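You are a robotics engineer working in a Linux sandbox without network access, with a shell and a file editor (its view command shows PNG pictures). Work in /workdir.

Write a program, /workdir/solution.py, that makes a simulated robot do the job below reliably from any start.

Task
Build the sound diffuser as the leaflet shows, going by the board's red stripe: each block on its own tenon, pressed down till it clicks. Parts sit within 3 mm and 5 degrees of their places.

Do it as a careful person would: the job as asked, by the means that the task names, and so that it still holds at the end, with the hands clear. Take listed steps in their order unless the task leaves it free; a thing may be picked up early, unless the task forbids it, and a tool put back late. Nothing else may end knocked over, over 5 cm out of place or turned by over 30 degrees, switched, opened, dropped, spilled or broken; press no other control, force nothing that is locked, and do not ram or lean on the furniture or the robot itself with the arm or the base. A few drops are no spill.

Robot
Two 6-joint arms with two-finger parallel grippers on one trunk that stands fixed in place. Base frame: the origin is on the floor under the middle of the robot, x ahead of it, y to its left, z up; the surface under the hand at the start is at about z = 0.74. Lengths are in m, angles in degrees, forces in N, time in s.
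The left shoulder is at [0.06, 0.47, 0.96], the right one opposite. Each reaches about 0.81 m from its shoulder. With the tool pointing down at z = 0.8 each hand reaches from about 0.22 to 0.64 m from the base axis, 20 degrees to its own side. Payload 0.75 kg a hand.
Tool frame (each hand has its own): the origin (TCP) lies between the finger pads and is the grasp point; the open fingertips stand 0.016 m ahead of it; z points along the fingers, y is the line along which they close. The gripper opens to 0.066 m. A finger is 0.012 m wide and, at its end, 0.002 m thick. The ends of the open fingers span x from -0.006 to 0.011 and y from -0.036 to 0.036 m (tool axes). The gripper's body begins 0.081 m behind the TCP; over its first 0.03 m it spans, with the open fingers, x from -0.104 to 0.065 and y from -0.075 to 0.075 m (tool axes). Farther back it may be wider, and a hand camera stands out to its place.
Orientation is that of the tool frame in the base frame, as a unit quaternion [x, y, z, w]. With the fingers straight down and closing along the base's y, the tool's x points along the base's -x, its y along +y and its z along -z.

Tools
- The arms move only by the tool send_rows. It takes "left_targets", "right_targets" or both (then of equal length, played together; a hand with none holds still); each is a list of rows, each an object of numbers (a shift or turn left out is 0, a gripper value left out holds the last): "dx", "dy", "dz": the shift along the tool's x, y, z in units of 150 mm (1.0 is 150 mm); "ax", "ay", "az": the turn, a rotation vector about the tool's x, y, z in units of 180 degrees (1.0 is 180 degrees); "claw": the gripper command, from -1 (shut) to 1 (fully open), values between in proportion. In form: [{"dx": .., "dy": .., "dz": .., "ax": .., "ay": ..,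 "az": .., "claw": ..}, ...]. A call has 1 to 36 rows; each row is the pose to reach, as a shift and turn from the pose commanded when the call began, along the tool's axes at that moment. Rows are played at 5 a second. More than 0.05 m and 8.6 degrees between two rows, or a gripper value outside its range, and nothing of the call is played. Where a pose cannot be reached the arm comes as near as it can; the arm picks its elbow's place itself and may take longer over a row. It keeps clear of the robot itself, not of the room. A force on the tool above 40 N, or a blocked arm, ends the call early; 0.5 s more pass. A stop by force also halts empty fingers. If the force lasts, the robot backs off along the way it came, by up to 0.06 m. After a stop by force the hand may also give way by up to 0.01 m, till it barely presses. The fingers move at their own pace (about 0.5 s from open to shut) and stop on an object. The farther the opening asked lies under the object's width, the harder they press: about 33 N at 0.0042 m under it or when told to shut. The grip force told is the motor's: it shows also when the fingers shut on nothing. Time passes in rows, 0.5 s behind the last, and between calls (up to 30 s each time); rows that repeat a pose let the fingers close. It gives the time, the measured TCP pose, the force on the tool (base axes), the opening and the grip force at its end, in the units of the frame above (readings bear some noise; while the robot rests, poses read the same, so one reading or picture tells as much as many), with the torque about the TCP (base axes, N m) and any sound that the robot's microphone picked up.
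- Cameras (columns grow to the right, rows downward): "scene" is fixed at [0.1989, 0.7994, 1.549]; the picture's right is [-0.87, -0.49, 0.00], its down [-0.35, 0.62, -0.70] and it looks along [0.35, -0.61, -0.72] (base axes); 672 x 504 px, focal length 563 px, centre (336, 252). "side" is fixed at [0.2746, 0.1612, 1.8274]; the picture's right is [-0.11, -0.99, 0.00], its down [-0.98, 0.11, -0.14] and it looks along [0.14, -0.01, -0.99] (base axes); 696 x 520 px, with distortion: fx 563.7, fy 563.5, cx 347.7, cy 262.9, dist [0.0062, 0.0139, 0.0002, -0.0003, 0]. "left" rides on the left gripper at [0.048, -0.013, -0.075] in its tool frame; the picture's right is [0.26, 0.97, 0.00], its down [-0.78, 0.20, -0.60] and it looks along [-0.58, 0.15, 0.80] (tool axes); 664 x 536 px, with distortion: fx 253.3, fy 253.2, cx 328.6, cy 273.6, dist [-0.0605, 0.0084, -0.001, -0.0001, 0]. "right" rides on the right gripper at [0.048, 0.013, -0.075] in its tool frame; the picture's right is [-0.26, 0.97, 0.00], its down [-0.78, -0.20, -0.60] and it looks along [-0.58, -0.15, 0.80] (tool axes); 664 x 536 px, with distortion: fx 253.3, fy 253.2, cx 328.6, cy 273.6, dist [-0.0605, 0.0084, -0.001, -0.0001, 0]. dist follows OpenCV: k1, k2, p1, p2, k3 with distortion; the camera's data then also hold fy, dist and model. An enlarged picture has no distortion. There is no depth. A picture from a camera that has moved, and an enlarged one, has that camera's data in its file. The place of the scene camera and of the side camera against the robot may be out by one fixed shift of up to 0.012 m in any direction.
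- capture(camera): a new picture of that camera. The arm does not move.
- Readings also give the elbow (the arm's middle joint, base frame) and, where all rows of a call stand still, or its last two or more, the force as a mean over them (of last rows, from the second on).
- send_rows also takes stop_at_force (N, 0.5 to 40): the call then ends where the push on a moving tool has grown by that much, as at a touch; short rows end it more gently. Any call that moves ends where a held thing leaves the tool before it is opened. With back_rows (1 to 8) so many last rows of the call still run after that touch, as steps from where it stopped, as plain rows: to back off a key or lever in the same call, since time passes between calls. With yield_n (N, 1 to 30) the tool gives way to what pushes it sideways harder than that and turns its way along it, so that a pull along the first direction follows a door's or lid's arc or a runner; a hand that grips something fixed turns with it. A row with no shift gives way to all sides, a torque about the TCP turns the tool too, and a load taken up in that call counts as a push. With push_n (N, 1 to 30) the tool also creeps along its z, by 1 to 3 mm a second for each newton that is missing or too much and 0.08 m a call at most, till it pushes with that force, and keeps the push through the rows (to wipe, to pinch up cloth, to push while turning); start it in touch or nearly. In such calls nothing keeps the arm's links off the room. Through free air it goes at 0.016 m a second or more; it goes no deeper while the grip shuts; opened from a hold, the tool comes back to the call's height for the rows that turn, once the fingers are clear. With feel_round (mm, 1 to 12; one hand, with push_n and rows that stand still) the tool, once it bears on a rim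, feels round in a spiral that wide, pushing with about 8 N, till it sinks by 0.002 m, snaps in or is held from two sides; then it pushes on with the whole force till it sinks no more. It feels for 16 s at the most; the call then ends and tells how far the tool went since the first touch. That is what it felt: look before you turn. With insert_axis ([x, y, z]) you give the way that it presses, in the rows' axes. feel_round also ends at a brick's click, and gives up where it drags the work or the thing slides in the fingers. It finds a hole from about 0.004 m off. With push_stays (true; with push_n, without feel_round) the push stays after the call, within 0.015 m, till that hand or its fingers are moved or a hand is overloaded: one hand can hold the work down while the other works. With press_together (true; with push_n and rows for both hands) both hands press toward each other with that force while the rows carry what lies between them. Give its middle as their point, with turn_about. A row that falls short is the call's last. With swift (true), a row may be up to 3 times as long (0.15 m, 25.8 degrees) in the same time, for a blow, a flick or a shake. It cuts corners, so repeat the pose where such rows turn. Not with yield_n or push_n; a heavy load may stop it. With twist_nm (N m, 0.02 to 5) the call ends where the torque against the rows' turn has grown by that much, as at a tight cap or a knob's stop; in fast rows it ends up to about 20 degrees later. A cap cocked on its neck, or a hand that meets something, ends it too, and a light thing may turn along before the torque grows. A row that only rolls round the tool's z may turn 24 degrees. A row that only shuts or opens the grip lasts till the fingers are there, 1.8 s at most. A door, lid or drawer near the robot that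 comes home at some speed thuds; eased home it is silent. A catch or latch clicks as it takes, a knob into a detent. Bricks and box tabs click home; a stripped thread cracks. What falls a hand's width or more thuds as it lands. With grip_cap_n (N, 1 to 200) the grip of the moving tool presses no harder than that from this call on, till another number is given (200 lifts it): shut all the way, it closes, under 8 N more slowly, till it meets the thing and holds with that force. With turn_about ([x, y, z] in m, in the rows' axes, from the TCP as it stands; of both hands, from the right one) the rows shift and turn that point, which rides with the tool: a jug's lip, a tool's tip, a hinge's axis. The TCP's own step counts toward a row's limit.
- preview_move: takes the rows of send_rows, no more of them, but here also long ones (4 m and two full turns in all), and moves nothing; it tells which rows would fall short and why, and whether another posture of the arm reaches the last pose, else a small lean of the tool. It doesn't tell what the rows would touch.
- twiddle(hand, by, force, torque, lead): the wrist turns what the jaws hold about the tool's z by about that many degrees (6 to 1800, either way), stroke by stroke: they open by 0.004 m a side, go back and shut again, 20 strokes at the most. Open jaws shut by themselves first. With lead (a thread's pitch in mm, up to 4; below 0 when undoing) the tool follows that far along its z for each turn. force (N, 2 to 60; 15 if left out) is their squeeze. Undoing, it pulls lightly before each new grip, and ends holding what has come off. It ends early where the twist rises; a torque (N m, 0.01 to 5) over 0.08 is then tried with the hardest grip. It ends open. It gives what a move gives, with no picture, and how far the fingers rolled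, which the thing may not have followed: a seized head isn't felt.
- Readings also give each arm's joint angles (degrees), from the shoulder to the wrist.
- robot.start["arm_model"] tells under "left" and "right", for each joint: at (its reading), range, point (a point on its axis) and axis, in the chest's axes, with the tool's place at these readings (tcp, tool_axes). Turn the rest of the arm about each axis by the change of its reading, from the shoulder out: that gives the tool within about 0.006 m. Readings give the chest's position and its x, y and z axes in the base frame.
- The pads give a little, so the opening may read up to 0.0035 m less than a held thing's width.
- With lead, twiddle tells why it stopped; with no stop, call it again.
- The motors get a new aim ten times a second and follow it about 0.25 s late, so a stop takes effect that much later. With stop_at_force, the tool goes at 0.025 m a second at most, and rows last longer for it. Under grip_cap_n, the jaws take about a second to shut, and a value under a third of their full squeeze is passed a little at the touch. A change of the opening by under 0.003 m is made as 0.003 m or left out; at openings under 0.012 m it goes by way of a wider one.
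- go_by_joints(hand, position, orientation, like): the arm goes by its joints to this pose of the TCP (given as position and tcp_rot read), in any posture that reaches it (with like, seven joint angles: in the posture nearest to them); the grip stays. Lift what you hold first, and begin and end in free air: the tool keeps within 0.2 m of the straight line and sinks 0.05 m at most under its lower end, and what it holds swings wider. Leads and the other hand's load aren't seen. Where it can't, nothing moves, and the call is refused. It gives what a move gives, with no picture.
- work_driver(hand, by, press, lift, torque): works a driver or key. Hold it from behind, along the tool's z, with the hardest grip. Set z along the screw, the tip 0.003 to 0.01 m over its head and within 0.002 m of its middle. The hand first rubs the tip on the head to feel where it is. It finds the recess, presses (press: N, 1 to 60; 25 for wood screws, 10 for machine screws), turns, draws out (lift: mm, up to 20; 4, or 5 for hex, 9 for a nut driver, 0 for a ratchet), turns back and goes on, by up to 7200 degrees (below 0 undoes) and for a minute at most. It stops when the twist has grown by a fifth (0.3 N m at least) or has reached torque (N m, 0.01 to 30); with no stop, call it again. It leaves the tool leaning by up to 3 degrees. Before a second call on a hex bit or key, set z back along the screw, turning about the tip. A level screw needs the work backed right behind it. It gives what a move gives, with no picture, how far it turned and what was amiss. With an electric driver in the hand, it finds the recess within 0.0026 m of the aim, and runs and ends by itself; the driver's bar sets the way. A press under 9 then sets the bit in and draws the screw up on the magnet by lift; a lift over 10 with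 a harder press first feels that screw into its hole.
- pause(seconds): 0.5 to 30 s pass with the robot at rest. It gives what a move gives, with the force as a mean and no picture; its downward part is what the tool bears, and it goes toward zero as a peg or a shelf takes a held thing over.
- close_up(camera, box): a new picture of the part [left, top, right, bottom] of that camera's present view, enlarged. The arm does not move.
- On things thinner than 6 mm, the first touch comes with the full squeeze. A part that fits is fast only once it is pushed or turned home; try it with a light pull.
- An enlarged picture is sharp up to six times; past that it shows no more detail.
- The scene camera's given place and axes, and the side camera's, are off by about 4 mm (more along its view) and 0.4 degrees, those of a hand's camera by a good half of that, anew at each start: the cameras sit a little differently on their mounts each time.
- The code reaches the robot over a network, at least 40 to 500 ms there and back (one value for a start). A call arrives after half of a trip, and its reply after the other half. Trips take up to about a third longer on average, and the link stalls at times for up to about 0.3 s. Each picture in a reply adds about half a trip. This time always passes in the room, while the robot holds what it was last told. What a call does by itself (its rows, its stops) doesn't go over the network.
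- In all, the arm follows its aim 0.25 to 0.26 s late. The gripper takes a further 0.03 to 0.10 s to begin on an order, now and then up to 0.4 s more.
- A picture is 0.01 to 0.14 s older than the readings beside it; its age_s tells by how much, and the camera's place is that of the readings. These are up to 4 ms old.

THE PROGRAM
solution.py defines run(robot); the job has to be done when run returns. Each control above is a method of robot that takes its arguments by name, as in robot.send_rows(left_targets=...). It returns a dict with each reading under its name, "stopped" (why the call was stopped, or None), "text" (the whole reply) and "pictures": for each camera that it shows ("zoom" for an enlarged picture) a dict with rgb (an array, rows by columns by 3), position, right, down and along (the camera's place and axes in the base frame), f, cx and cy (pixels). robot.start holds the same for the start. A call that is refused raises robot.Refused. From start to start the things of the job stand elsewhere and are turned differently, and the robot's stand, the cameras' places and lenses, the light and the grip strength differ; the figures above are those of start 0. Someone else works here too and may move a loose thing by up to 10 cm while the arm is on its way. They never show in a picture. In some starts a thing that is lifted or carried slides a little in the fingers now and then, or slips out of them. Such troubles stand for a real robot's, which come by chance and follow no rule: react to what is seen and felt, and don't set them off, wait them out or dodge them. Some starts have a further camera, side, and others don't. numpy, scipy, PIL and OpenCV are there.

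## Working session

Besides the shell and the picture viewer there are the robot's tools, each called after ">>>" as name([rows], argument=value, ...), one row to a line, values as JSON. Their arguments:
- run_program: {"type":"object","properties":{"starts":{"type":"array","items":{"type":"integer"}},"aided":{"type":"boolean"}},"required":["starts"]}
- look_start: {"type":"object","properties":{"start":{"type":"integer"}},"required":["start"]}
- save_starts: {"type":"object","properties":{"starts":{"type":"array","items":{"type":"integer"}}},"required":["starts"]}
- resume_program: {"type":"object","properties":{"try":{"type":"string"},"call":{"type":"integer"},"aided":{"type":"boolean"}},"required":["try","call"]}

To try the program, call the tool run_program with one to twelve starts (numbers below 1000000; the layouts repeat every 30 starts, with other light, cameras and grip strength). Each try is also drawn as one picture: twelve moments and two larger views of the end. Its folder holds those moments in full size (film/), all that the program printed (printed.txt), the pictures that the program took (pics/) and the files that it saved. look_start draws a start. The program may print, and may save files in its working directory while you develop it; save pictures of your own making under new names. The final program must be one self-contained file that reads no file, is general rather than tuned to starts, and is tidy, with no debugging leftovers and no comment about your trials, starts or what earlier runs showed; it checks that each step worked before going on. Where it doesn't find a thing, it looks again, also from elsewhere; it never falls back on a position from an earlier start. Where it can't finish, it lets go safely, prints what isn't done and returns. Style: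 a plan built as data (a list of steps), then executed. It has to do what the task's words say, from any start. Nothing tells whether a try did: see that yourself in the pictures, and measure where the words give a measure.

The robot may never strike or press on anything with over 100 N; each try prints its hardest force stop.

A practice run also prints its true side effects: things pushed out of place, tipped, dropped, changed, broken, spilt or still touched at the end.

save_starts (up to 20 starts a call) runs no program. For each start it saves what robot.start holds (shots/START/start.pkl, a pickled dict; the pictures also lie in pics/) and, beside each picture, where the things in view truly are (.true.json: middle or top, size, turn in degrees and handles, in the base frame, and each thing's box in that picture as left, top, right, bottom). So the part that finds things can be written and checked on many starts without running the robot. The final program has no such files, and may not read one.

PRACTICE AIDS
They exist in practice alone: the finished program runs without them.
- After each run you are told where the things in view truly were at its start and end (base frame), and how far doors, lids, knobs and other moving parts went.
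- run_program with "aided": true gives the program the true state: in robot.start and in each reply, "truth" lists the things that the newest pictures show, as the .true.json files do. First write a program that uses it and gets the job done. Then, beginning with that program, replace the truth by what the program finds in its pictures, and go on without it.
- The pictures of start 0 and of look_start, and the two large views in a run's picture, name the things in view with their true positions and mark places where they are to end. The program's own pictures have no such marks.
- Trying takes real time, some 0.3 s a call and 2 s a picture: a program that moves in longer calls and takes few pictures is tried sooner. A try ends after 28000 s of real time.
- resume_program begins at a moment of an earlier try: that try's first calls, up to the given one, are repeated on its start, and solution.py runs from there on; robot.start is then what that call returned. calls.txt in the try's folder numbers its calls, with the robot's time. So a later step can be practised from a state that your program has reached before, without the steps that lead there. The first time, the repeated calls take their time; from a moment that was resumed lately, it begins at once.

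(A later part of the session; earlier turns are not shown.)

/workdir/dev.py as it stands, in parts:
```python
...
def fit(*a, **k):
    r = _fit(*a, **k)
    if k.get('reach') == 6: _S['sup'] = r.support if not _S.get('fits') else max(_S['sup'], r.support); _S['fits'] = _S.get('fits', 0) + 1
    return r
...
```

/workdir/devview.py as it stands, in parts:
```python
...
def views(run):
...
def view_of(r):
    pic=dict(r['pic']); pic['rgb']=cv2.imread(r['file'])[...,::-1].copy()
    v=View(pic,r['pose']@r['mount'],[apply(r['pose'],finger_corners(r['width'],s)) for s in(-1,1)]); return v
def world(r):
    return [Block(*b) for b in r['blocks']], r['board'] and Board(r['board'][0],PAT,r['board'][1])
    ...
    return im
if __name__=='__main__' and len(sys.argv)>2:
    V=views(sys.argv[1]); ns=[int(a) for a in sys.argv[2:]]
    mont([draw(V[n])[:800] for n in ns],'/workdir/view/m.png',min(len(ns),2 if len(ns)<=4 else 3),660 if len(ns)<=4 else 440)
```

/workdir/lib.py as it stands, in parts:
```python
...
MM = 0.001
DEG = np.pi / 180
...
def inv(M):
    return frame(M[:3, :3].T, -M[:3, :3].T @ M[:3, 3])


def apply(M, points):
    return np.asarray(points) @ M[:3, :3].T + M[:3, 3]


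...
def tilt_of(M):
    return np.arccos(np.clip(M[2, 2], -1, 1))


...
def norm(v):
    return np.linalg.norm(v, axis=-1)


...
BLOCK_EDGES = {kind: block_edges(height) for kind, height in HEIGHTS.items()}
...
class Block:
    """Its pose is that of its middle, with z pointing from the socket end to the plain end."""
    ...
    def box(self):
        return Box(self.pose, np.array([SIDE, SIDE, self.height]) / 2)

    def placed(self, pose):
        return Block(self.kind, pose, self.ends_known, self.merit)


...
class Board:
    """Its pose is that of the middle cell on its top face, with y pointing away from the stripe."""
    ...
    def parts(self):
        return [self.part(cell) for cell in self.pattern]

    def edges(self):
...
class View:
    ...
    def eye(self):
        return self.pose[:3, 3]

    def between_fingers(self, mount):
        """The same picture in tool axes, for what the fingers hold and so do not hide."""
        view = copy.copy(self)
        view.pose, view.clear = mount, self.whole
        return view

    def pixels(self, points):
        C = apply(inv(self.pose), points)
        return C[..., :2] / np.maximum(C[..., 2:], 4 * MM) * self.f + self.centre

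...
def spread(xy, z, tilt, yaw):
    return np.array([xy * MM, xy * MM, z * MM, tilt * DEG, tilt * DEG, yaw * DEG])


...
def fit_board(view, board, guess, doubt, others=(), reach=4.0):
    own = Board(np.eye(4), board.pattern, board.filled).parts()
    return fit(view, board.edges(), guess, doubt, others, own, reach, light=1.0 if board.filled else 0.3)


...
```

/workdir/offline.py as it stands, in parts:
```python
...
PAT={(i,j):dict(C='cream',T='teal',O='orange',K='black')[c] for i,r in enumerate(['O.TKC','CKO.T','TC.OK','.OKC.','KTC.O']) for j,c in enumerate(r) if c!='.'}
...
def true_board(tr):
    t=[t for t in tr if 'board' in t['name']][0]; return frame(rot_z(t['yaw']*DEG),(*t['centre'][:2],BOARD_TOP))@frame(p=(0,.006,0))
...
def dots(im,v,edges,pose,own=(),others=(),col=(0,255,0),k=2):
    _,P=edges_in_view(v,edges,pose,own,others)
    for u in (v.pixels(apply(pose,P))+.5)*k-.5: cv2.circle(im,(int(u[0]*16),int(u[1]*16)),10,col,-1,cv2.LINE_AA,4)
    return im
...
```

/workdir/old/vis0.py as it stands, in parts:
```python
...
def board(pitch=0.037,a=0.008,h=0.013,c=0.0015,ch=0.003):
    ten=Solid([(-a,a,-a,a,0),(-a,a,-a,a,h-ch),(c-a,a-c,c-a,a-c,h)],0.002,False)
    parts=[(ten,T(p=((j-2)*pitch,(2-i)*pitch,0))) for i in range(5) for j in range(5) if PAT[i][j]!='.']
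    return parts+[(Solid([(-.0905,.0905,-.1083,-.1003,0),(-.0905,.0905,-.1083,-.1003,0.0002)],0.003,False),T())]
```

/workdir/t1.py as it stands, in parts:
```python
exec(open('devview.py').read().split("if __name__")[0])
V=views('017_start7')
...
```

```bash
cd /workdir && sed -n 754,868p runs/017_start7/log.txt | grep -v "follow_board" | cut -c1-190
```

```text
 fit_block((2, 3)) #571 t745
  pick(<orange [0.543, 0.065, 0.778] tilt1 m0.89 e1>, <G left open65 cost1.6>) #571 t745
   move l [[537.4, 65.7, 883.6] y1.2 t160.0] off[1.8, 0.2, -3.2, 0.6, -0.2, -0.0] F[-24.0, 24.0, -3.0] w66.0 #572
     find_blocks -> () 
    note_blocks -> v574 cream0 teal0 orange3 black5 
   move l [[538.1, 66.1, 842.2] y0.5 t159.9] off[-0.0, -0.1, 0.2, -0.2, -0.1, 0.1] F[6.0, -6.0, 5.0] w66.0 #575
   move l [[537.9, 66.0, 813.4] y0.5 t160.0] off[-0.0, -0.2, 1.5, -0.3, -0.2, 0.1] F[6.0, -6.0, 5.0] w66.0 #578
   move l [[537.4, 67.5, 852.1] y0.5 t159.9] off[-1.4, 1.4, -12.7, 0.9, 0.8, 0.1] F[-4.0, 4.0, -10.0] w34.0 #580
  seat_block((2, 3)) #580 t758
   move l [[467.4, 315.2, 926.9] y97.5 t159.9] off[-0.3, -0.6, -1.2, -0.3, 0.2, -0.2] F[18.0, -10.0, -1.0] w34.0 #581
   move l [[467.4, 315.2, 922.9] y97.5 t159.9] off[-1.8, 0.5, -1.4, 0.0, 0.0, 0.2] F[8.0, -5.0, 4.0] w34.0 #582
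     gauge -> [[-5.0, 0.6, 34.4] y-0.4 t161.8] sup0.82 fits1 
    sight_seat -> ([[467.6, 314.5, 831.2] y96.9 t161.7], [  1.79  -3.7  -90.94  -1.85   0.36  -0.6 ]) 
   move l [[467.6, 314.5, 908.2] y96.9 t161.7] off[0.2, -0.5, 3.3, -0.2, -0.3, 0.0] F[1.0, -1.0, 5.0] w34.0 #584
     gauge -> [[-4.7, 0.7, 34.5] y-0.2 t162.5] sup0.87 fits1 
    sight_seat -> ([[467.7, 314.6, 831.1] y97.1 t162.3], [ -0.47   0.1  -80.21  -0.45   0.44   0.28]) 
   move l [[467.7, 314.6, 897.1] y97.1 t162.3] off[0.3, -0.2, 1.9, 0.2, -0.2, -0.1] F[3.0, -3.0, 5.0] w34.0 #586
   move l [[467.7, 314.6, 848.1] y97.1 t162.3] off[-0.6, -0.0, 1.8, 0.0, -0.1, 0.1] F[4.0, -3.0, 5.0] w34.0 #587
     gauge -> [[-4.7, 0.8, 34.3] y-0.3 t162.2] sup0.87 fits1 
    sight_seat -> ([[468.2, 315.1, 831.0] y96.9 t162.1], [  0.67   0.55 -19.08   0.15   0.41  -0.13]) 
   move l [[468.2, 315.1, 836.0] y96.9 t162.1] off[-0.8, -0.4, 7.0, -0.0, -0.2, 0.2] F[-5.0, 0.0, 13.0] w34.0 #589
   move l [[468.2, 315.1, 848.0] y96.9 t162.1] off[-1.0, 1.1, -0.9, 0.2, 0.4, 0.1] F[-3.0, 1.0, -9.0] w34.0 #590
     gauge -> [[-4.5, 1.0, 34.5] y-0.4 t162.9] sup0.85 fits1 
    sight_seat -> ([[468.1, 315.1, 831.0] y96.7 t162.8], [  1.19  -2.19 -16.24  -0.94  -0.12  -0.24]) 
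   move l [[468.1, 315.1, 847.0] y96.7 t162.8] off[-0.8, 0.7, 0.1, 0.5, 0.3, 0.3] F[11.0, -6.0, -5.0] w34.0 #592
     gauge -> [[-4.6, 1.0, 34.5] y-0.3 t162.8] sup0.88 fits1 
    sight_seat -> ([[468.1, 315.2, 831.3] y96.8 t162.6], [  0.77  -1.13 -16.09  -0.33  -0.05  -0.21]) 
   move l [[468.1, 315.2, 847.3] y96.8 t162.6] off[-0.3, 0.0, -0.1, -0.1, 0.2, 0.3] F[-9.0, 4.0, -5.0] w34.0 #594
     gauge -> [[-4.7, 1.1, 34.3] y-0.4 t162.2] sup0.88 fits1 
    sight_seat -> ([[468.1, 315.1, 831.2] y96.7 t162.0], [  0.44   0.45 -16.38   0.68  -0.03  -0.31]) 
   move l [[468.1, 315.1, 836.2] y96.7 t162.0] off[0.4, 0.4, 6.6, -0.1, -0.1, 0.0] F[-2.0, -0.0, 15.0] w34.0 #596
   move l [[468.1, 315.1, 848.2] y96.7 t162.0] off[-0.7, 0.1, -1.3, 0.3, 0.1, -0.1] F[-2.0, 2.0, -10.0] w34.0 #597
     gauge -> [[-4.8, 1.1, 34.3] y-0.4 t162.2] sup0.88 fits1 
    sight_seat -> ([[468.0, 315.1, 830.8] y96.6 t162.0], [  0.55  -0.55 -16.12  -0.23   0.05   0.12]) 
   move l [[468.0, 315.1, 835.8] y96.6 t162.0] off[0.5, -0.4, 7.1, -0.0, -0.4, 0.3] F[2.0, -2.0, 15.0] w34.0 #599
   move l [[468.0, 315.1, 847.8] y96.6 t162.0] off[-0.5, -0.1, -1.0, 0.0, -0.1, 0.0] F[3.0, -1.0, -9.0] w34.0 #600
     gauge -> [[-4.9, 1.2, 34.3] y-0.4 t162.0] sup0.88 fits1 
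    sight_seat -> ([[468.1, 315.0, 831.1] y96.5 t161.8], [  0.35   0.09 -16.42   0.2    0.28  -0.1 ]) 
   move l [[468.1, 315.0, 836.1] y96.5 t161.8] off[0.6, -0.6, 6.7, -0.1, -0.5, 0.1] F[-5.0, 2.0, 12.0] w34.0 #602
   move l [[468.1, 315.0, 848.1] y96.5 t161.8] off[-0.2, 0.9, 0.3, -0.0, -0.3, 0.1] F[4.0, -3.0, -9.0] w34.0 #603
     gauge -> [[-4.9, 1.2, 34.3] y-0.4 t161.9] sup0.85 fits1 
    sight_seat -> ([[468.1, 315.1, 831.0] y96.5 t161.7], [ -0.26  -0.97 -17.53   0.1    0.4   -0.03]) 
   move l [[468.1, 315.1, 847.0] y96.5 t161.7] off[-0.4, 0.8, 0.7, -0.1, -0.1, -0.1] F[-12.0, 8.0, 2.0] w34.0 #605
     gauge -> [[-5.0, 1.3, 34.3] y-0.4 t161.8] sup0.85 fits1 
    sight_seat -> ([[468.1, 315.0, 831.1] y96.5 t161.6], [  0.32  -0.92 -16.77   0.13   0.18   0.08]) 
   move l [[468.1, 315.0, 836.1] y96.5 t161.6] off[1.0, 0.2, 6.7, -0.2, -0.5, -0.0] F[1.0, -2.0, 13.0] w34.0 #607
   move l [[468.1, 315.0, 848.1] y96.5 t161.6] off[-1.0, 0.8, -0.0, 0.2, -0.3, 0.1] F[0.0, 1.0, -10.0] w34.0 #608
     gauge -> [[-4.9, 1.3, 34.3] y-0.4 t161.9] sup0.85 fits1 
    sight_seat -> ([[467.9, 315.0, 830.9] y96.5 t161.7], [  0.29  -0.98 -17.35  -0.2    0.36  -0.14]) 
   move l [[467.9, 315.0, 846.9] y96.5 t161.7] off[-0.1, 1.4, 0.1, 0.1, -0.1, 0.2] F[-14.0, 8.0, 1.0] w34.0 #610
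     gauge -> [[-4.9, 1.3, 34.2] y-0.4 t161.9] sup0.85 fits1 
    sight_seat -> ([[468.0, 314.9, 831.0] y96.4 t161.7], [  0.33  -1.71 -16.02  -0.1    0.1   -0.17]) 
   move l [[468.0, 314.9, 847.0] y96.4 t161.7] off[0.2, 1.2, -0.9, 0.2, 0.3, -0.1] F[-10.0, 6.0, 0.0] w34.0 #612
     gauge -> [[-4.9, 1.3, 34.3] y-0.4 t161.9] sup0.87 fits1 
    sight_seat -> ([[468.0, 315.0, 831.0] y96.4 t161.7], [  0.2   -1.2  -15.16  -0.11  -0.3    0.13]) 
   move l [[468.0, 315.0, 836.0] y96.4 t161.7] off[1.1, -0.7, 6.6, 0.2, -0.3, -0.2] F[8.0, -6.0, 17.0] w34.0 #614
   move l [[468.0, 315.0, 848.0] y96.4 t161.7] off[1.1, -0.7, 0.5, -0.3, -0.4, -0.2] F[5.0, -3.0, -7.0] w34.0 #615
     gauge -> [[-4.6, 1.4, 34.3] y-0.5 t162.6] sup0.91 fits1 
    sight_seat -> ([[468.0, 314.9, 831.1] y96.3 t162.5], [ -1.46  -0.07 -17.52  -0.48   0.3    0.12]) 
   move l [[468.0, 314.9, 847.1] y96.3 t162.5] off[0.5, -0.5, 0.4, -0.2, 0.0, -0.1] F[18.0, -10.0, -4.0] w34.0 #617
     gauge -> [[-4.6, 1.4, 34.3] y-0.6 t162.6] sup0.89 fits1 
    sight_seat -> ([[467.8, 315.2, 831.2] y96.3 t162.4], [ -0.4    0.91 -16.68   0.22   0.05   0.05]) 
   move l [[467.8, 315.2, 836.2] y96.3 t162.4] off[0.5, -0.4, 6.6, 0.1, -0.4, 0.0] F[1.0, -2.0, 16.0] w34.0 #619
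   move l [[467.8, 315.2, 848.2] y96.3 t162.4] off[0.1, 0.8, -1.3, 0.0, -0.2, 0.0] F[3.0, -2.0, -9.0] w34.0 #620
   !! seat_block the block does not go onto its tenon
  !! fit_block the block does not go onto its tenon
 recover() #620 t792
  move l [[467.9, 316.0, 914.2] y96.4 t162.4] off[-1.4, 0.1, -0.1, -0.1, 0.3, -0.0] F[-2.0, 1.0, -9.0] w34.0 #621
   gauge -> [[-4.6, 1.4, 34.2] y-1.0 t162.1] sup0.82 fits1 
   plan_move -> (<G left open66 cost0.0>, [[290.0, 290.0, 776.0] y150.0 t0.0]) 
  put_down(left, [[290.0, 290.0, 776.0] y150.0 t0.0]) #622 t794
   move l [[466.6, 316.0, 924.4] y96.3 t162.5] off[-0.7, 0.7, -0.1, -0.0, -0.0, 0.1] F[-2.0, 2.0, -10.0] w34.0 #623
   move l [[295.0, 286.5, 830.0] y148.6 t162.1] off[1.2, -0.5, 1.1, 0.0, -0.2, -0.2] F[4.0, -3.0, 6.0] w34.0 #624
    gauge -> [[-5.1, 1.5, 34.2] y-0.5 t162.5] sup0.87 fits1 
   move l [[294.4, 286.8, 820.2] y149.0 t162.5] off[0.4, 0.2, 0.4, -0.0, -0.1, -0.0] F[3.0, -3.0, 5.0] w34.0 #626
   move l [[294.4, 286.8, 807.2] y149.0 t162.5] off[0.5, 0.0, 3.4, -0.2, -0.4, 0.2] F[4.0, -2.0, 15.0] w34.0 #627
   move l [[294.4, 286.8, 840.2] y149.0 t162.5] off[0.1, 1.4, 1.3, 0.1, -0.6, 0.0] F[-2.0, 1.0, -10.0] w65.0 #629
  check_board() #629 t804
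   move l [[294.5, 288.3, 848.6] y149.1 t163.0] off[-0.2, 0.2, -0.3, 0.0, 0.0, 0.1] F[-2.0, 2.0, -10.0] w65.0 #630
   move l [[294.5, 288.3, 841.4] y149.1 t163.0] off[-0.4, 0.4, -0.1, 0.0, -0.0, 0.2] F[4.0, -2.0, 6.0] w65.0 #631
   move l [[451.9, 374.0, 1009.5] y164.4 t180.0] off[-2.0, -1.9, -0.9, -0.5, 0.5, 0.1] F[-17.0, 3.0, -7.0] w65.0 #633
     find_blocks -> () 
    note_blocks -> v634 cream0 teal0 orange3 black5 
  take_stock([0.468, 0.316, 0.847]) #634 t808
   move l [[459.2, 333.1, 987.5] y159.3 t180.0] off[-0.5, -0.7, 1.4, -0.0, -0.1, -0.3] F[-16.0, 5.0, -4.0] w65.0 #635
     find_blocks -> () 
    note_blocks -> v636 cream0 teal0 orange3 black5 
 fit_block((2, 3)) #636 t810
  pick(<orange [0.29, 0.29, 0.776] tilt0 m0.87 e1>, <G left open65 cost0.0>) #636 t810
   move l [[292.6, 288.5, 883.0] y150.0 t180.0] off[2.1, -1.5, 1.8, -0.1, -0.9, 0.2] F[11.0, -9.0, -1.0] w65.0 #637
     find_blocks -> () 
    note_blocks -> v639 cream0 teal0 orange3 black5 
   move l [[292.6, 286.3, 841.8] y149.5 t179.3] off[-1.0, 3.1, -1.4, 0.1, 0.1, 0.1] F[2.0, -3.0, 7.0] w65.0 #640
   move l [[293.6, 286.4, 812.7] y149.8 t179.8] off[0.0, 1.6, -0.6, 0.3, 0.2, -0.2] F[-1.0, 1.0, 6.0] w65.0 #643
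   STOPPED stopped in row 4 (left hand): the held thing left the tool; the commanded pose is now the measured one #645
   move l [[293.5, 287.7, 851.8] y149.7 t179.8] off[-0.2, -0.2, -0.2, -0.2, -0.1, -0.0] F[4.0, -2.0, 1.0] w0.0 #645
   !! pick stopped in row 4 (left hand): the held thing left the tool; the commanded pose is now the measured one
  !! fit_block stopped in row 4 (left hand): the held thing left the tool; the commanded pose is now the measured one
 recover() #645 t820
```

```bash
cd /workdir && cat > t4.py <<'E'
exec(open('devview.py').read().split("if __name__")[0])
V=views(sys.argv[1]); ims=[]
for n in map(int,sys.argv[2:]):
    n=min(V,key=lambda m:abs(m-n)); r=V[n]; v=view_of(r); bs,board=world(r)
    held=Block(r['held'][0],r['held'][1])
    F=fit(v.between_fingers(r['mount']),BLOCK_EDGES[held.kind],held.pose,np.array([3*MM,MM,3*MM,.7*DEG,2*DEG,.7*DEG]),reach=6,faint=.1)
    hb=held.placed(r['pose']@F.pose)
    B=fit_board(v,board,board.pose,spread(4,2,.7,1.5),[hb.box()],5)
    k=3; im=cv2.resize(v.rgb[...,::-1],None,fx=k,fy=k,interpolation=cv2.INTER_CUBIC); im=(255*(im/255)**.7).astype(np.uint8)
    dots(im,v,board.edges(),B.pose,Board(np.eye(4),PAT,board.filled).parts(),[hb.box()],(255,255,0),k)
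    dots(im,v.between_fingers(r['mount']),BLOCK_EDGES[held.kind],F.pose,(),(),(0,255,0),k)
    c=(v.pixels(hb.at)*k).astype(int); im=im[max(c[1]-600,0):c[1]+400,max(c[0]-500,0):c[0]+500]
    ims.append(cv2.resize(im,(1000,1000)))
    tr=r['truth']; tr=tr['things'] if isinstance(tr,dict) else tr
    TB=true_board(tr); t=min([t for t in tr if 'block' in t['name']],key=lambda t:norm(np.array(t['centre'])-hb.at))
    print(n,'est',apply(inv(B.pose),hb.at)/MM,'tilt %.1f'%(tilt_of(inv(B.pose)@hb.pose)/DEG),'true',apply(inv(TB),t['centre'])/MM,t['tilt'],t['foot_top_z'])
cv2.imwrite('view/m.png',np.hstack(ims[:2]))
E
python3 t4.py 017_start7 595 588 598 601 606 613 618
```

```text
595 est [36.92 -0.56 52.38] tilt 0.7 true [38.81 -1.7  52.  ] 3 [0.777, 0.851]
588 est [37.28 -1.14 55.08] tilt 0.4 true [39.81 -1.82 54.  ] 3 [0.779, 0.853]
598 est [36.48 -0.66 52.12] tilt 0.2 true [38.81 -1.7  51.  ] 2 [0.776, 0.85]
601 est [36.86 -0.66 52.41] tilt 0.3 true [38.81 -1.7  52.  ] 3 [0.777, 0.851]
606 est [35.91 -0.45 52.77] tilt 0.2 true [37.82 -1.58 52.  ] 3 [0.777, 0.851]
613 est [35.85  0.01 51.16] tilt 0.3 true [37.82 -1.58 51.  ] 3 [0.775, 0.85]
618 est [37.78  0.12 52.68] tilt 0.2 true [39.93 -0.83 52.  ] 3 [0.777, 0.851]
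```

View /workdir/view/m.png

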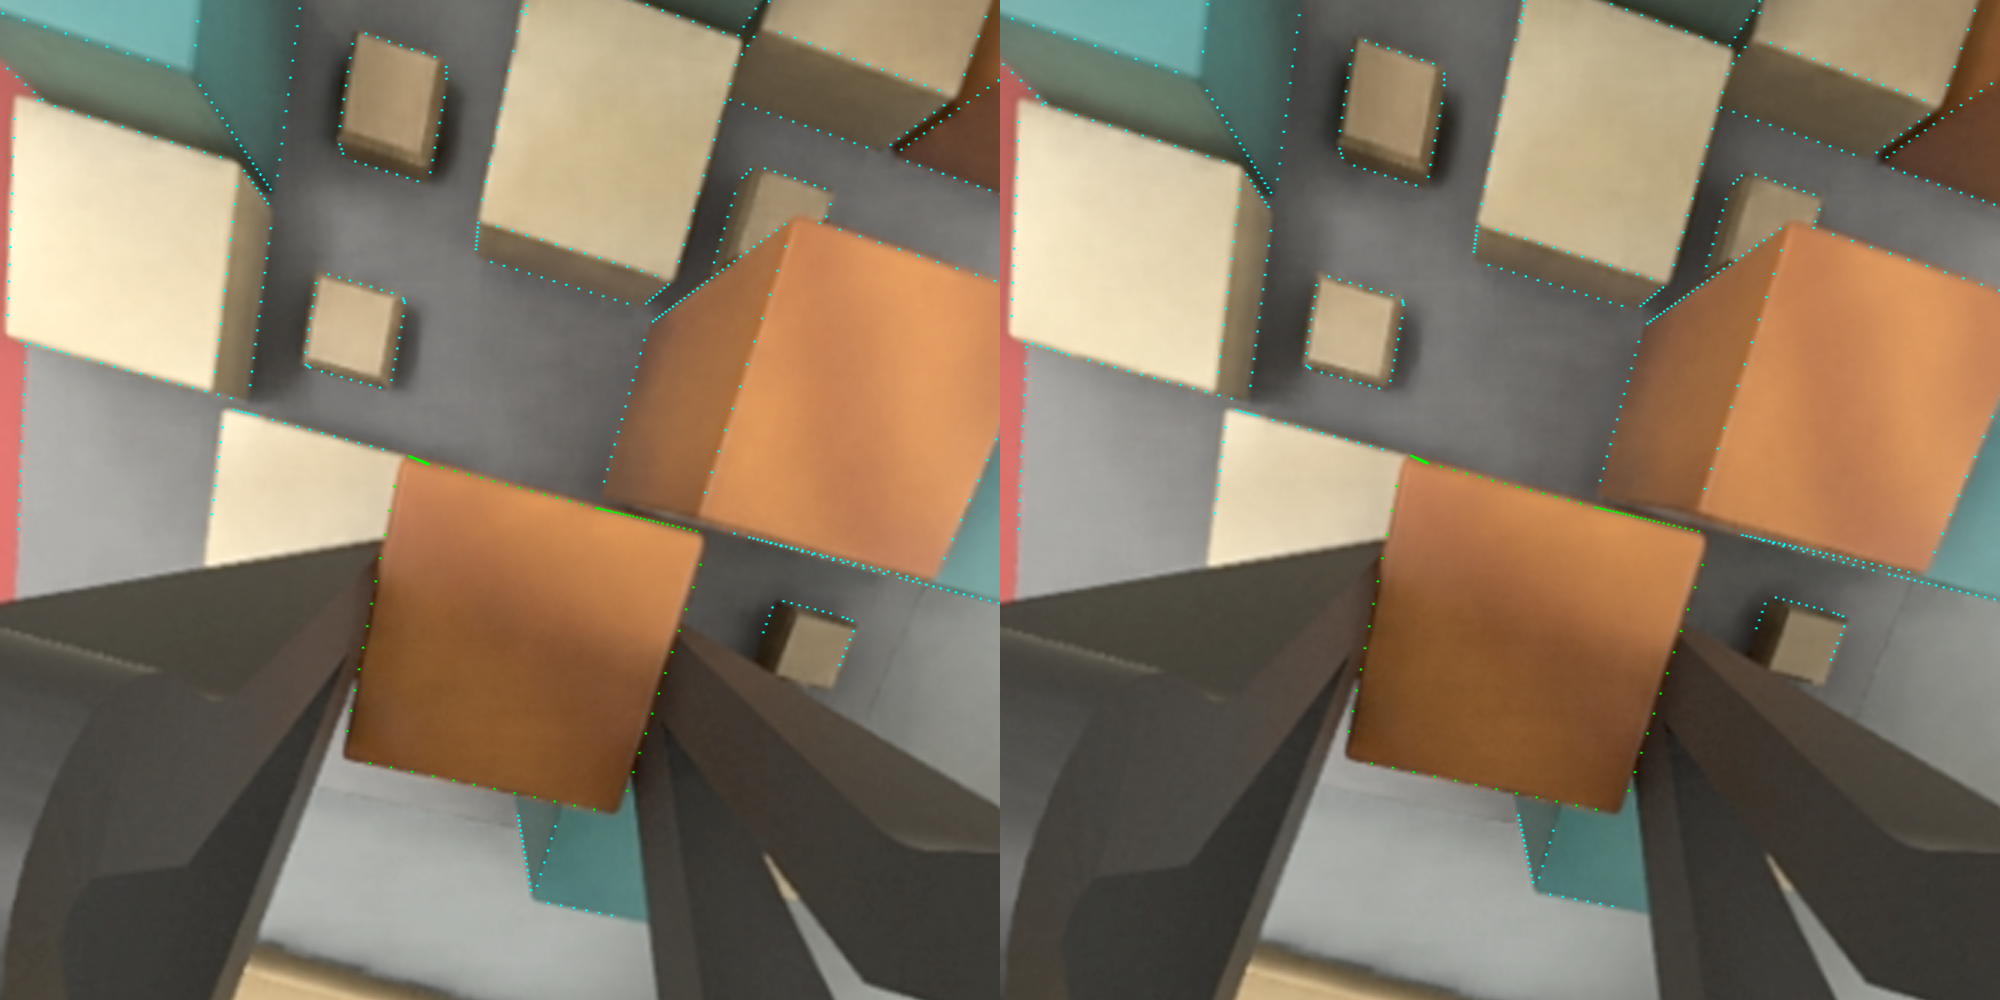

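```bash
cd /workdir && f=runs/017_start7/log.txt; for r in 1021,1060 1212,1262 1665,1750; do sed -n ${r}p $f | grep -v "follow_board\|find_blocks" | cut -c1-160; echo ......; done
```

```text
   move l [[424.7, 387.2, 881.0] y167.0 t180.0] off[2.1, -0.1, 0.6, 0.2, 0.1, 0.0] F[-2.0, 1.0, -10.0] w0.0 #758
 fit_block((4, 4)) #759 t963
  pick(<orange [0.609, 0.136, 0.777] tilt0 m0.97 e1>, <G left open51 cost3.2>) #759 t963
   move l [[603.9, 136.0, 882.9] y0.5 t160.0] off[-1.8, 0.9, -1.5, 0.4, 0.1, 0.7] F[-27.0, 20.0, -3.0] w66.0 #760
    note_blocks -> v762 cream0 teal0 orange1 black5 
   move l [[603.3, 135.4, 852.6] y0.5 t159.6] off[1.9, 0.8, -2.5, 0.1, 0.3, -0.2] F[7.0, -6.0, 5.0] w66.0 #763
   move l [[603.5, 135.6, 813.5] y0.6 t159.7] off[-0.7, 0.8, -1.4, 0.1, 0.1, -0.4] F[7.0, -4.0, 5.0] w51.0 #766
   move l [[602.6, 136.4, 851.4] y0.2 t159.6] off[0.7, -0.4, -7.5, 0.6, 0.5, -0.3] F[-2.0, 1.0, -9.0] w34.0 #768
  seat_block((4, 4)) #768 t976
   move l [[399.2, 266.8, 876.0] y97.4 t159.6] off[-1.3, 0.6, -1.9, 0.5, 0.5, -0.2] F[10.0, -8.0, -5.0] w34.0 #769
   move l [[399.2, 266.8, 872.0] y97.4 t159.6] off[1.3, -1.9, 0.1, -0.4, -0.3, 0.1] F[8.0, -8.0, 1.0] w34.0 #770
     gauge -> [[-4.4, 0.7, 33.8] y-0.7 t161.8] sup0.85 fits1 
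    sight_seat -> ([[399.1, 268.4, 830.1] y96.5 t161.6], [ -1.76   1.64 -42.45  -1.55   0.68  -0.72]) 
   move l [[399.1, 268.4, 859.1] y96.5 t161.6] off[0.4, 0.2, -0.1, -0.1, -0.2, -0.1] F[4.0, -4.0, 5.0] w34.0 #772
     gauge -> [[-3.8, 0.8, 33.9] y-1.0 t162.9] sup0.89 fits1 
    sight_seat -> ([[399.2, 268.5, 830.3] y96.2 t162.7], [ -0.29  -1.3  -29.14  -1.08   0.36  -0.08]) 
   move l [[399.2, 268.5, 859.3] y96.2 t162.7] off[-0.2, 1.2, 0.2, -0.2, -0.1, 0.1] F[14.0, -12.0, -4.0] w34.0 #774
     gauge -> [[-3.7, 0.9, 33.9] y-1.2 t162.8] sup0.88 fits1 
    sight_seat -> ([[399.3, 268.6, 830.3] y95.9 t162.6], [  0.23  -1.16 -29.44   0.2    0.2   -0.3 ]) 
   move l [[399.3, 268.6, 848.3] y95.9 t162.6] off[0.5, 0.8, 1.6, 0.0, -0.0, 0.4] F[-7.0, 6.0, 2.0] w34.0 #776
   move l [[399.3, 268.6, 847.3] y95.9 t162.6] off[0.7, 0.1, 1.5, -0.2, -0.1, -0.3] F[1.0, 0.0, 4.0] w34.0 #777
     gauge -> [[-3.7, 1.1, 33.9] y-1.2 t162.9] sup0.89 fits1 
    sight_seat -> ([[399.5, 268.8, 830.3] y95.9 t162.6], [ -1.16   0.13 -18.58   0.19   0.42   0.3 ]) 
   move l [[399.5, 268.8, 846.3] y95.9 t162.6] off[4.2, -3.9, 5.0, -0.8, -0.7, -0.0] F[-14.0, 10.0, -1.0] w34.0 #779
     gauge -> [[-3.8, 1.2, 34.0] y-1.1 t162.9] sup0.89 fits1 
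    sight_seat -> ([[399.2, 268.8, 830.5] y95.9 t162.7], [ -5.35   4.5  -21.06   0.67   0.97   0.1 ]) 
   move l [[399.2, 268.8, 846.5] y95.9 t162.7] off[-0.4, 0.5, 0.7, 0.1, 0.1, -0.0] F[4.0, -3.0, 3.0] w34.0 #781
     gauge -> [[-3.6, 1.2, 33.8] y-1.3 t162.8] sup0.85 fits1 
    sight_seat -> ([[399.2, 268.8, 830.1] y95.6 t162.6], [  0.67  -0.82 -17.19   0.03   0.06  -0.24]) 
   move l [[399.2, 268.8, 835.1] y95.6 t162.6] off[-0.9, 0.9, 7.1, 0.2, 0.1, 0.2] F[-7.0, 3.0, 17.0] w34.0 #783
   move l [[399.2, 268.8, 847.1] y95.6 t162.6] off[0.8, -0.7, 0.1, -0.1, -0.2, -0.2] F[-3.0, 2.0, -10.0] w34.0 #784
     gauge -> [[-3.8, 1.3, 34.0] y-1.2 t162.9] sup0.89 fits1 
......
   move l [[544.5, 330.7, 905.0] y-172.7 t180.0] off[0.6, 0.3, 1.2, -0.1, -0.4, -0.1] F[-4.0, 1.0, -8.0] w0.0 #889
 fit_block((1, 1)) #890 t1094
  pick(<black [0.571, 0.544, 0.79] tilt0 m1.00 e1>, <G left open65 cost0.0>) #890 t1094
   move l [[574.4, 544.3, 909.3] y178.5 t179.9] off[-0.6, -4.1, -0.4, -0.0, -0.3, -0.0] F[-23.0, -4.0, -3.0] w66.0 #891
    note_blocks -> v893 cream0 teal0 orange0 black4 
   move l [[574.6, 544.6, 866.3] y178.7 t179.9] off[-1.6, 0.2, -1.4, -0.3, 0.2, -0.1] F[6.0, 0.0, 6.0] w66.0 #894
   move l [[574.7, 545.2, 838.7] y178.1 t179.7] off[-0.3, 0.8, -0.3, -0.2, 0.2, 0.0] F[5.0, -0.0, 5.0] w66.0 #897
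   move l [[574.4, 546.2, 877.8] y178.0 t179.5] off[1.7, 2.1, -1.7, -0.1, 0.4, 0.1] F[-4.0, -0.0, -8.0] w34.1 #899
  seat_block((1, 1)) #899 t1104
   move l [[496.8, 399.1, 950.7] y-172.6 t180.0] off[1.7, 2.1, 0.5, 0.1, -0.2, -0.0] F[20.0, -2.0, 1.0] w34.1 #900
   move l [[496.8, 399.1, 946.7] y-172.6 t180.0] off[-0.1, 0.4, 0.3, 0.1, 0.1, -0.0] F[4.0, -0.0, 6.0] w34.1 #901
     gauge -> [[2.4, -0.1, 47.7] y90.3 t179.1] sup0.82 fits1 
    sight_seat -> ([[496.7, 397.6, 856.8] y-172.3 t179.0], [ -0.37  -0.45 -90.37   0.77   0.3    0.25]) 
   move l [[496.7, 397.6, 933.8] y-172.3 t179.0] off[-0.7, -0.6, 0.5, -0.1, -0.1, -0.3] F[4.0, 0.0, 6.0] w34.1 #903
     gauge -> [[2.4, -0.0, 47.8] y90.4 t179.2] sup0.82 fits1 
    sight_seat -> ([[496.6, 397.6, 856.9] y-172.2 t179.2], [  0.64   0.82 -77.44  -0.02   0.05   0.36]) 
   move l [[496.6, 397.6, 922.9] y-172.2 t179.2] off[0.7, -0.1, -1.7, 0.1, 0.0, 0.1] F[5.0, -1.0, 5.0] w34.1 #905
   move l [[496.6, 397.6, 873.9] y-172.2 t179.2] off[0.8, -0.4, -0.7, 0.1, 0.4, 0.2] F[5.0, -1.0, 4.0] w34.1 #906
     gauge -> [[3.0, -0.7, 47.5] y90.4 t178.3] sup0.82 fits1 
    sight_seat -> ([[496.8, 398.1, 856.8] y-172.1 t178.5], [  0.91   1.97 -16.92   0.69  -0.86  -0.15]) 
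   move l [[496.8, 398.1, 872.8] y-172.1 t178.5] off[1.1, -0.7, 0.9, -0.0, -0.2, 0.2] F[19.0, -2.0, -3.0] w34.1 #908
     gauge -> [[2.8, -0.8, 47.5] y90.3 t178.3] sup0.81 fits1 
    sight_seat -> ([[496.8, 397.9, 856.4] y-172.3 t178.4], [ -1.98   1.12 -17.55   0.12   0.56  -0.39]) 
   move l [[496.8, 397.9, 872.4] y-172.3 t178.4] off[1.5, 0.2, 1.0, 0.1, -0.0, -0.1] F[-17.0, 2.0, -2.0] w34.1 #910
     gauge -> [[4.1, -1.9, 46.8] y89.6 t176.7] sup0.76 fits1 
    sight_seat -> ([[496.9, 398.3, 855.9] y-172.9 t176.9], [  0.6    2.34 -17.74   1.09  -1.31  -0.54]) 
   move l [[496.9, 398.3, 871.9] y-172.9 t176.9] off[1.5, -1.0, 0.7, -0.2, 0.2, 0.0] F[19.0, -4.0, -2.0] w34.1 #912
     gauge -> [[4.6, -2.0, 46.9] y89.5 t175.9] sup0.73 fits1 
    sight_seat -> ([[496.4, 398.0, 856.4] y-173.1 t176.0], [  0.34   2.09 -16.59   0.65  -1.24  -0.2 ]) 
   move l [[496.4, 398.0, 872.4] y-173.1 t176.0] off[0.5, -1.2, 0.8, -0.1, -0.2, 0.1] F[19.0, -4.0, -3.0] w34.1 #914
     gauge -> [[5.1, -2.0, 46.7] y89.6 t175.6] sup0.69 fits1 
    sight_seat -> ([[496.2, 398.3, 855.9] y-173.0 t175.7], [  0.38   1.93 -17.33   0.07  -0.48   0.05]) 
   move l [[496.2, 398.3, 871.9] y-173.0 t175.7] off[0.1, -1.5, 1.5, -0.1, 0.1, 0.2] F[18.0, -6.0, -3.0] w34.1 #916
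     gauge -> [[5.2, -2.0, 46.7] y89.7 t175.5] sup0.69 fits1 
    sight_seat -> ([[496.1, 398.1, 856.2] y-172.8 t175.6], [  0.36   2.   -17.52   0.18  -0.19   0.03]) 
   move l [[496.1, 398.1, 872.2] y-172.8 t175.6] off[0.4, -1.1, -0.6, -0.3, -0.2, 0.2] F[11.0, -4.0, 3.0] w34.1 #918
   move l [[496.1, 398.1, 861.2] y-172.8 t175.6] off[0.8, -0.7, 6.3, -0.2, -0.6, 0.1] F[1.0, 0.0, 14.0] w34.1 #919
   move l [[496.1, 398.1, 873.2] y-172.8 t175.6] off[0.5, -1.1, 1.6, -0.2, -0.4, -0.0] F[-2.0, -1.0, -10.0] w34.1 #920
     gauge -> [[5.8, -2.1, 46.5] y89.6 t174.7] sup0.66 fits1 
    sight_seat -> ([[496.4, 398.2, 855.8] y-173.0 t174.8], [  0.67   2.08 -19.16   0.39  -0.48  -0.14]) 
   move l [[496.4, 398.2, 871.8] y-173.0 t174.8] off[-1.1, -1.4, -1.2, -0.1, 0.0, 0.2] F[14.0, -4.0, 0.0] w34.1 #922
......
   move l [[475.6, 283.2, 905.0] y156.5 t180.0] off[0.3, 0.6, -3.1, -0.0, 0.2, -0.0] F[-3.0, -0.0, -9.0] w0.0 #1163
 fit_block((3, 2)) #1164 t1330
   plan_move -> (<G left open57 cost4.3>, [[350.0, 90.0, 788.0] y-75.0 t0.0]) 
  pick(<black [0.61, 0.065, 0.791] tilt0 m1.00 e1>, <G left open57 cost4.3>) #1164 t1330
   move l [[602.3, 65.5, 905.9] y0.6 t140.0] off[1.3, -1.4, -4.7, 0.2, 0.4, 0.2] F[-11.0, 12.0, 2.0] w66.0 #1165
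    note_blocks -> v1167 cream0 teal0 orange0 black2 
   move l [[602.8, 66.1, 861.8] y0.9 t140.2] off[-0.6, 0.6, -0.6, -0.1, -0.1, -0.2] F[-10.0, 11.0, 3.0] w66.0 #1168
   move l [[603.3, 66.3, 833.1] y0.9 t139.4] off[0.7, 0.1, 5.1, 0.1, 0.1, -0.0] F[6.0, -5.0, 4.0] w57.0 #1171
   move l [[603.3, 66.3, 833.1] y0.9 t139.4] off[-0.1, 0.3, 0.5, -0.2, -0.0, 0.2] F[7.0, -7.0, 4.0] w57.0 #1172
   move l [[603.1, 66.5, 873.3] y1.2 t139.4] off[-2.2, 3.2, -16.4, 1.2, 0.7, 0.0] F[-4.0, 4.0, -9.0] w34.1 #1174
  put_down(left, [[350.0, 90.0, 788.0] y-75.0 t0.0]) #1174 t1344
   move l [[357.0, 91.9, 853.8] y-165.0 t140.4] off[-1.1, 3.7, -8.0, 1.7, -0.1, 0.6] F[10.0, -10.0, 0.0] w34.1 #1175
    gauge -> [[-21.7, 0.6, 40.9] y-89.9 t142.2] sup0.80 fits7 
   move l [[357.9, 91.2, 843.6] y-164.8 t142.2] off[-1.1, 2.1, -0.3, 0.3, 0.4, 0.0] F[-7.0, 7.0, 1.0] w34.1 #1177
   move l [[357.9, 91.2, 830.6] y-164.8 t142.2] off[1.6, 0.2, 4.9, -0.1, -0.5, 0.2] F[-7.0, 9.0, 3.0] w34.1 #1178
   move l [[357.9, 91.2, 863.6] y-164.8 t142.2] off[-0.2, 1.4, -2.0, 0.3, -0.1, 0.3] F[-3.0, 3.0, -8.0] w65.0 #1180
  pick(<black [0.35, 0.09, 0.788] tilt0 m0.80 e1>, <G left open65 cost0.0>) #1180 t1357
   move l [[357.7, 92.5, 870.0] y-164.4 t142.4] off[-0.9, 0.8, -1.5, 0.4, 0.4, -0.0] F[-3.0, 2.0, -8.0] w65.0 #1181
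   move l [[350.8, 87.1, 907.0] y105.0 t180.0] off[0.6, -0.2, 3.4, -0.3, -0.3, -0.3] F[14.0, -17.0, 0.0] w65.0 #1182
    note_blocks -> v1184 cream0 teal0 orange0 black2 
   move l [[359.2, 87.7, 861.9] y104.6 t179.7] off[1.5, 0.5, 6.8, -0.4, -0.4, 0.1] F[2.0, -3.0, 6.0] w65.0 #1185
   move l [[359.3, 88.0, 834.2] y104.7 t179.7] off[-0.1, -0.4, 1.5, -0.3, -0.1, 0.1] F[3.0, -4.0, 6.0] w65.0 #1188
   move l [[359.3, 87.7, 875.5] y104.8 t179.9] off[-1.8, 2.1, -4.4, 0.7, 0.5, -0.0] F[-2.0, 2.0, -9.0] w34.1 #1190
  seat_block((3, 2)) #1190 t1369
   move l [[425.4, 349.3, 952.5] y98.1 t180.0] off[-0.5, -2.1, -0.5, -0.3, -0.1, 0.2] F[4.0, -2.0, 6.0] w34.1 #1191
   move l [[425.4, 349.3, 948.5] y98.1 t180.0] off[0.4, 0.5, -0.6, -0.1, 0.0, -0.3] F[4.0, -1.0, 5.0] w34.1 #1192
     gauge -> [[3.8, 0.4, 50.0] y-179.5 t179.8] sup0.74 fits27 
    sight_seat -> ([[424.9, 349.8, 859.2] y98.7 t179.5], [ -0.76  -0.98 -89.    -0.37  -0.14   0.95]) 
   move l [[424.9, 349.8, 936.2] y98.7 t179.5] off[-0.0, -1.0, 0.1, -0.2, 0.1, -0.0] F[3.0, -1.0, 6.0] w34.1 #1194
     gauge -> [[3.8, 0.5, 50.1] y-179.4 t179.8] sup0.83 fits1 
    sight_seat -> ([[425.2, 349.9, 859.4] y98.7 t179.6], [  0.07   1.15 -77.36   0.22   0.18   0.04]) 
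   move l [[425.2, 349.9, 936.4] y98.7 t179.6] off[-0.4, -0.1, -0.7, -0.1, 0.0, 0.2] F[-7.0, 2.0, 0.0] w34.1 #1196
     gauge -> [[3.7, 0.6, 50.1] y-179.5 t179.8] sup0.82 fits1 
    sight_seat -> ([[424.9, 349.6, 859.4] y98.7 t179.5], [  0.42   0.27 -76.68   0.16   0.05  -0.19]) 
   move l [[424.9, 349.6, 925.4] y98.7 t179.5] off[0.2, -0.1, 0.9, 0.1, -0.2, -0.1] F[4.0, -0.0, 6.0] w34.1 #1198
   move l [[424.9, 349.6, 876.4] y98.7 t179.5] off[0.1, -1.1, -0.1, -0.2, -0.2, -0.2] F[4.0, -1.0, 5.0] w34.1 #1199
     gauge -> [[3.5, 0.6, 50.3] y-179.7 t179.8] sup0.65 fits27 
    sight_seat -> ([[425.6, 350.3, 859.2] y98.5 t179.6], [ -0.09   2.48 -17.23   0.6    0.41  -0.07]) 
   move l [[425.6, 350.3, 875.2] y98.5 t179.6] off[-1.2, -0.3, -0.9, -0.0, 0.3, -0.1] F[-12.0, 4.0, -2.0] w34.1 #1201
     gauge -> [[3.6, 0.5, 50.2] y-179.6 t180.0] sup0.63 fits1 
    sight_seat -> ([[425.3, 350.2, 859.4] y98.6 t179.6], [  1.81  -0.26 -15.29  -0.19  -0.41   0.16]) 
   move l [[425.3, 350.2, 875.4] y98.6 t179.6] off[0.2, -0.3, 1.5, 0.1, -0.3, 0.0] F[14.0, -6.0, -4.0] w34.1 #1203
     gauge -> [[3.4, 0.4, 50.3] y-179.6 t179.7] sup0.58 fits1 
    sight_seat -> ([[425.4, 350.2, 859.4] y98.6 t179.9], [ -0.03   0.37 -17.78   0.19   0.12   0.01]) 
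   move l [[425.4, 350.2, 864.4] y98.6 t179.9] off[0.1, -0.3, 1.4, -0.2, -0.0, 0.1] F[3.0, -1.0, 6.0] w34.1 #1205
   move l [[425.4, 350.2, 857.4] y98.6 t179.9] off[0.3, -0.4, 2.2, -0.2, -0.1, 0.1] F[4.0, -2.0, 11.0] w34.1 #1206
     gauge -> [[3.6, -0.8, 50.0] y-179.2 t178.3] sup0.56 fits1 
    sight_seat -> ([[425.5, 350.3, 859.2] y99.0 t178.6], [ 2.34  0.87 -0.76  0.42 -1.37  0.38]) 
   move l [[425.4, 350.2, 876.4] y98.6 t179.9] off[-2.0, 0.4, -0.9, 0.0, 0.3, -0.0] F[-1.0, 2.0, -11.0] w34.1 #1208
     gauge -> [[3.2, 0.6, 50.2] y-179.3 t179.3] sup0.63 fits1 
    sight_seat -> ([[425.4, 350.0, 859.2] y98.8 t179.3], [  2.03  -0.14 -16.58   0.4    0.13   0.27]) 
   move l [[425.4, 350.0, 875.2] y98.8 t179.3] off[-1.9, 0.4, 0.1, 0.0, -0.1, -0.3] F[-11.0, 4.0, -1.0] w34.1 #1210
     gauge -> [[2.5, 0.8, 50.4] y-179.7 t178.5] sup0.58 fits1 
    sight_seat -> ([[425.3, 350.2, 859.6] y98.5 t178.6], [  1.54   0.5  -15.99   0.63   0.38  -0.09]) 
   move l [[425.3, 350.2, 875.6] y98.5 t178.6] off[-1.7, -0.5, -0.3, 0.2, 0.0, 0.0] F[-12.0, 6.0, -2.0] w34.1 #1212
     gauge -> [[1.9, 0.7, 50.6] y-179.7 t178.0] sup0.55 fits1 
    sight_seat -> ([[425.3, 350.2, 859.5] y98.4 t178.1], [  1.71   1.01 -15.91   0.43   0.04  -0.05]) 
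   move l [[425.3, 350.2, 875.5] y98.4 t178.1] off[-1.3, -0.8, -0.4, -0.1, 0.1, -0.1] F[-13.0, 4.0, -3.0] w34.1 #1214
     gauge -> [[1.1, 0.6, 51.1] y-179.8 t177.4] sup0.56 fits1 
    sight_seat -> ([[425.3, 350.4, 860.2] y98.4 t177.5], [  1.91   2.26 -15.41   0.82  -0.3   -0.04]) 
   move l [[425.3, 350.4, 876.2] y98.4 t177.5] off[-1.0, -1.3, -0.9, -0.4, 0.2, 0.1] F[-13.0, 4.0, -2.0] w34.1 #1216
     gauge -> [[-2.3, 0.2, 52.7] y179.8 t174.3] sup0.60 fits1 
    sight_seat -> ([[425.1, 350.7, 861.7] y98.0 t174.5], [  1.74   8.16 -13.84   3.59  -0.3   -0.51]) 
   move l [[425.1, 350.7, 877.7] y98.0 t174.5] off[-1.7, -2.3, -0.8, -0.4, 0.3, 0.1] F[-14.0, 5.0, -3.0] w34.1 #1218
     gauge -> [[-2.8, 0.2, 51.5] y179.7 t172.5] sup0.69 fits1 
    sight_seat -> ([[425.5, 350.0, 860.5] y97.9 t172.7], [  1.92   5.09 -16.63   2.18   0.18  -0.2 ]) 
   move l [[425.5, 350.0, 876.5] y97.9 t172.7] off[-1.9, -2.1, 0.3, -0.4, 0.0, 0.2] F[-14.0, 4.0, -2.0] w34.1 #1220
   !! seat_block the block cannot be lined up with its tenon
  !! fit_block the block cannot be lined up with its tenon
 recover() #1220 t1391
  move l [[423.7, 347.9, 943.8] y98.1 t173.1] off[-1.2, 0.8, 0.8, 0.2, -0.0, 0.1] F[-2.0, -0.0, -10.0] w34.1 #1221
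......
```

```bash
cd /workdir && python3 t4.py 017_start7 915 1213 902 904 907 909 911 913 1197 1200 1202 1204 1207 1209 1211 1215 1217 1219
```

```text
915 est [-35.13  36.75  65.33] tilt 0.5 true [ 0.28 37.29 36.  ] 0 [0.762, 0.834]
1213 est [  0.44 -38.9   63.9 ] tilt 0.4 true [-37.14 -37.71  36.  ] 0 [0.762, 0.834]
902 est [-38.09  37.14 138.36] tilt 0.8 true [ 0.28 37.29 36.  ] 0 [0.762, 0.834]
904 est [-36.2   36.13 125.44] tilt 0.1 true [ 0.28 37.29 36.  ] 0 [0.762, 0.834]
907 est [-35.62  36.56  64.9 ] tilt 1.1 true [ 0.28 37.29 36.  ] 0 [0.762, 0.834]
909 est [-35.77  38.31  65.55] tilt 0.6 true [ 0.28 37.29 36.  ] 0 [0.762, 0.834]
911 est [-35.51  37.27  65.69] tilt 1.7 true [ 0.28 37.29 36.  ] 0 [0.762, 0.834]
913 est [-35.37  37.47  64.56] tilt 1.4 true [ 0.28 37.29 36.  ] 0 [0.762, 0.834]
1197 est [  0.46 -37.65 124.68] tilt 0.2 true [-37.14 -37.71  36.  ] 0 [0.762, 0.834]
1200 est [  5.63 -37.9   63.91] tilt 4.1 true [-37.14 -37.71  36.  ] 0 [0.762, 0.834]
1202 est [ -0.25 -38.52  63.28] tilt 0.5 true [-37.14 -37.71  36.  ] 0 [0.762, 0.834]
1204 est [  0.26 -37.19  65.78] tilt 0.2 true [-37.14 -37.71  36.  ] 0 [0.762, 0.834]
1207 est [  0.35 -38.26  48.73] tilt 1.4 true [-37.14 -37.71  36.  ] 0 [0.762, 0.834]
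1209 est [ -0.7  -39.13  64.57] tilt 0.4 true [-37.14 -37.71  36.  ] 0 [0.762, 0.834]
1211 est [ -0.23 -38.93  63.98] tilt 0.7 true [-37.14 -37.71  36.  ] 0 [0.762, 0.834]
1215 est [  1.38 -38.95  63.38] tilt 0.9 true [-37.14 -37.71  36.  ] 0 [0.762, 0.834]
1217 est [  4.93 -39.3   61.7 ] tilt 3.6 true [-37.14 -37.71  36.  ] 0 [0.762, 0.834]
1219 est [  2.99 -39.61  64.57] tilt 2.2 true [-37.14 -37.71  36.  ] 0 [0.762, 0.834]
```

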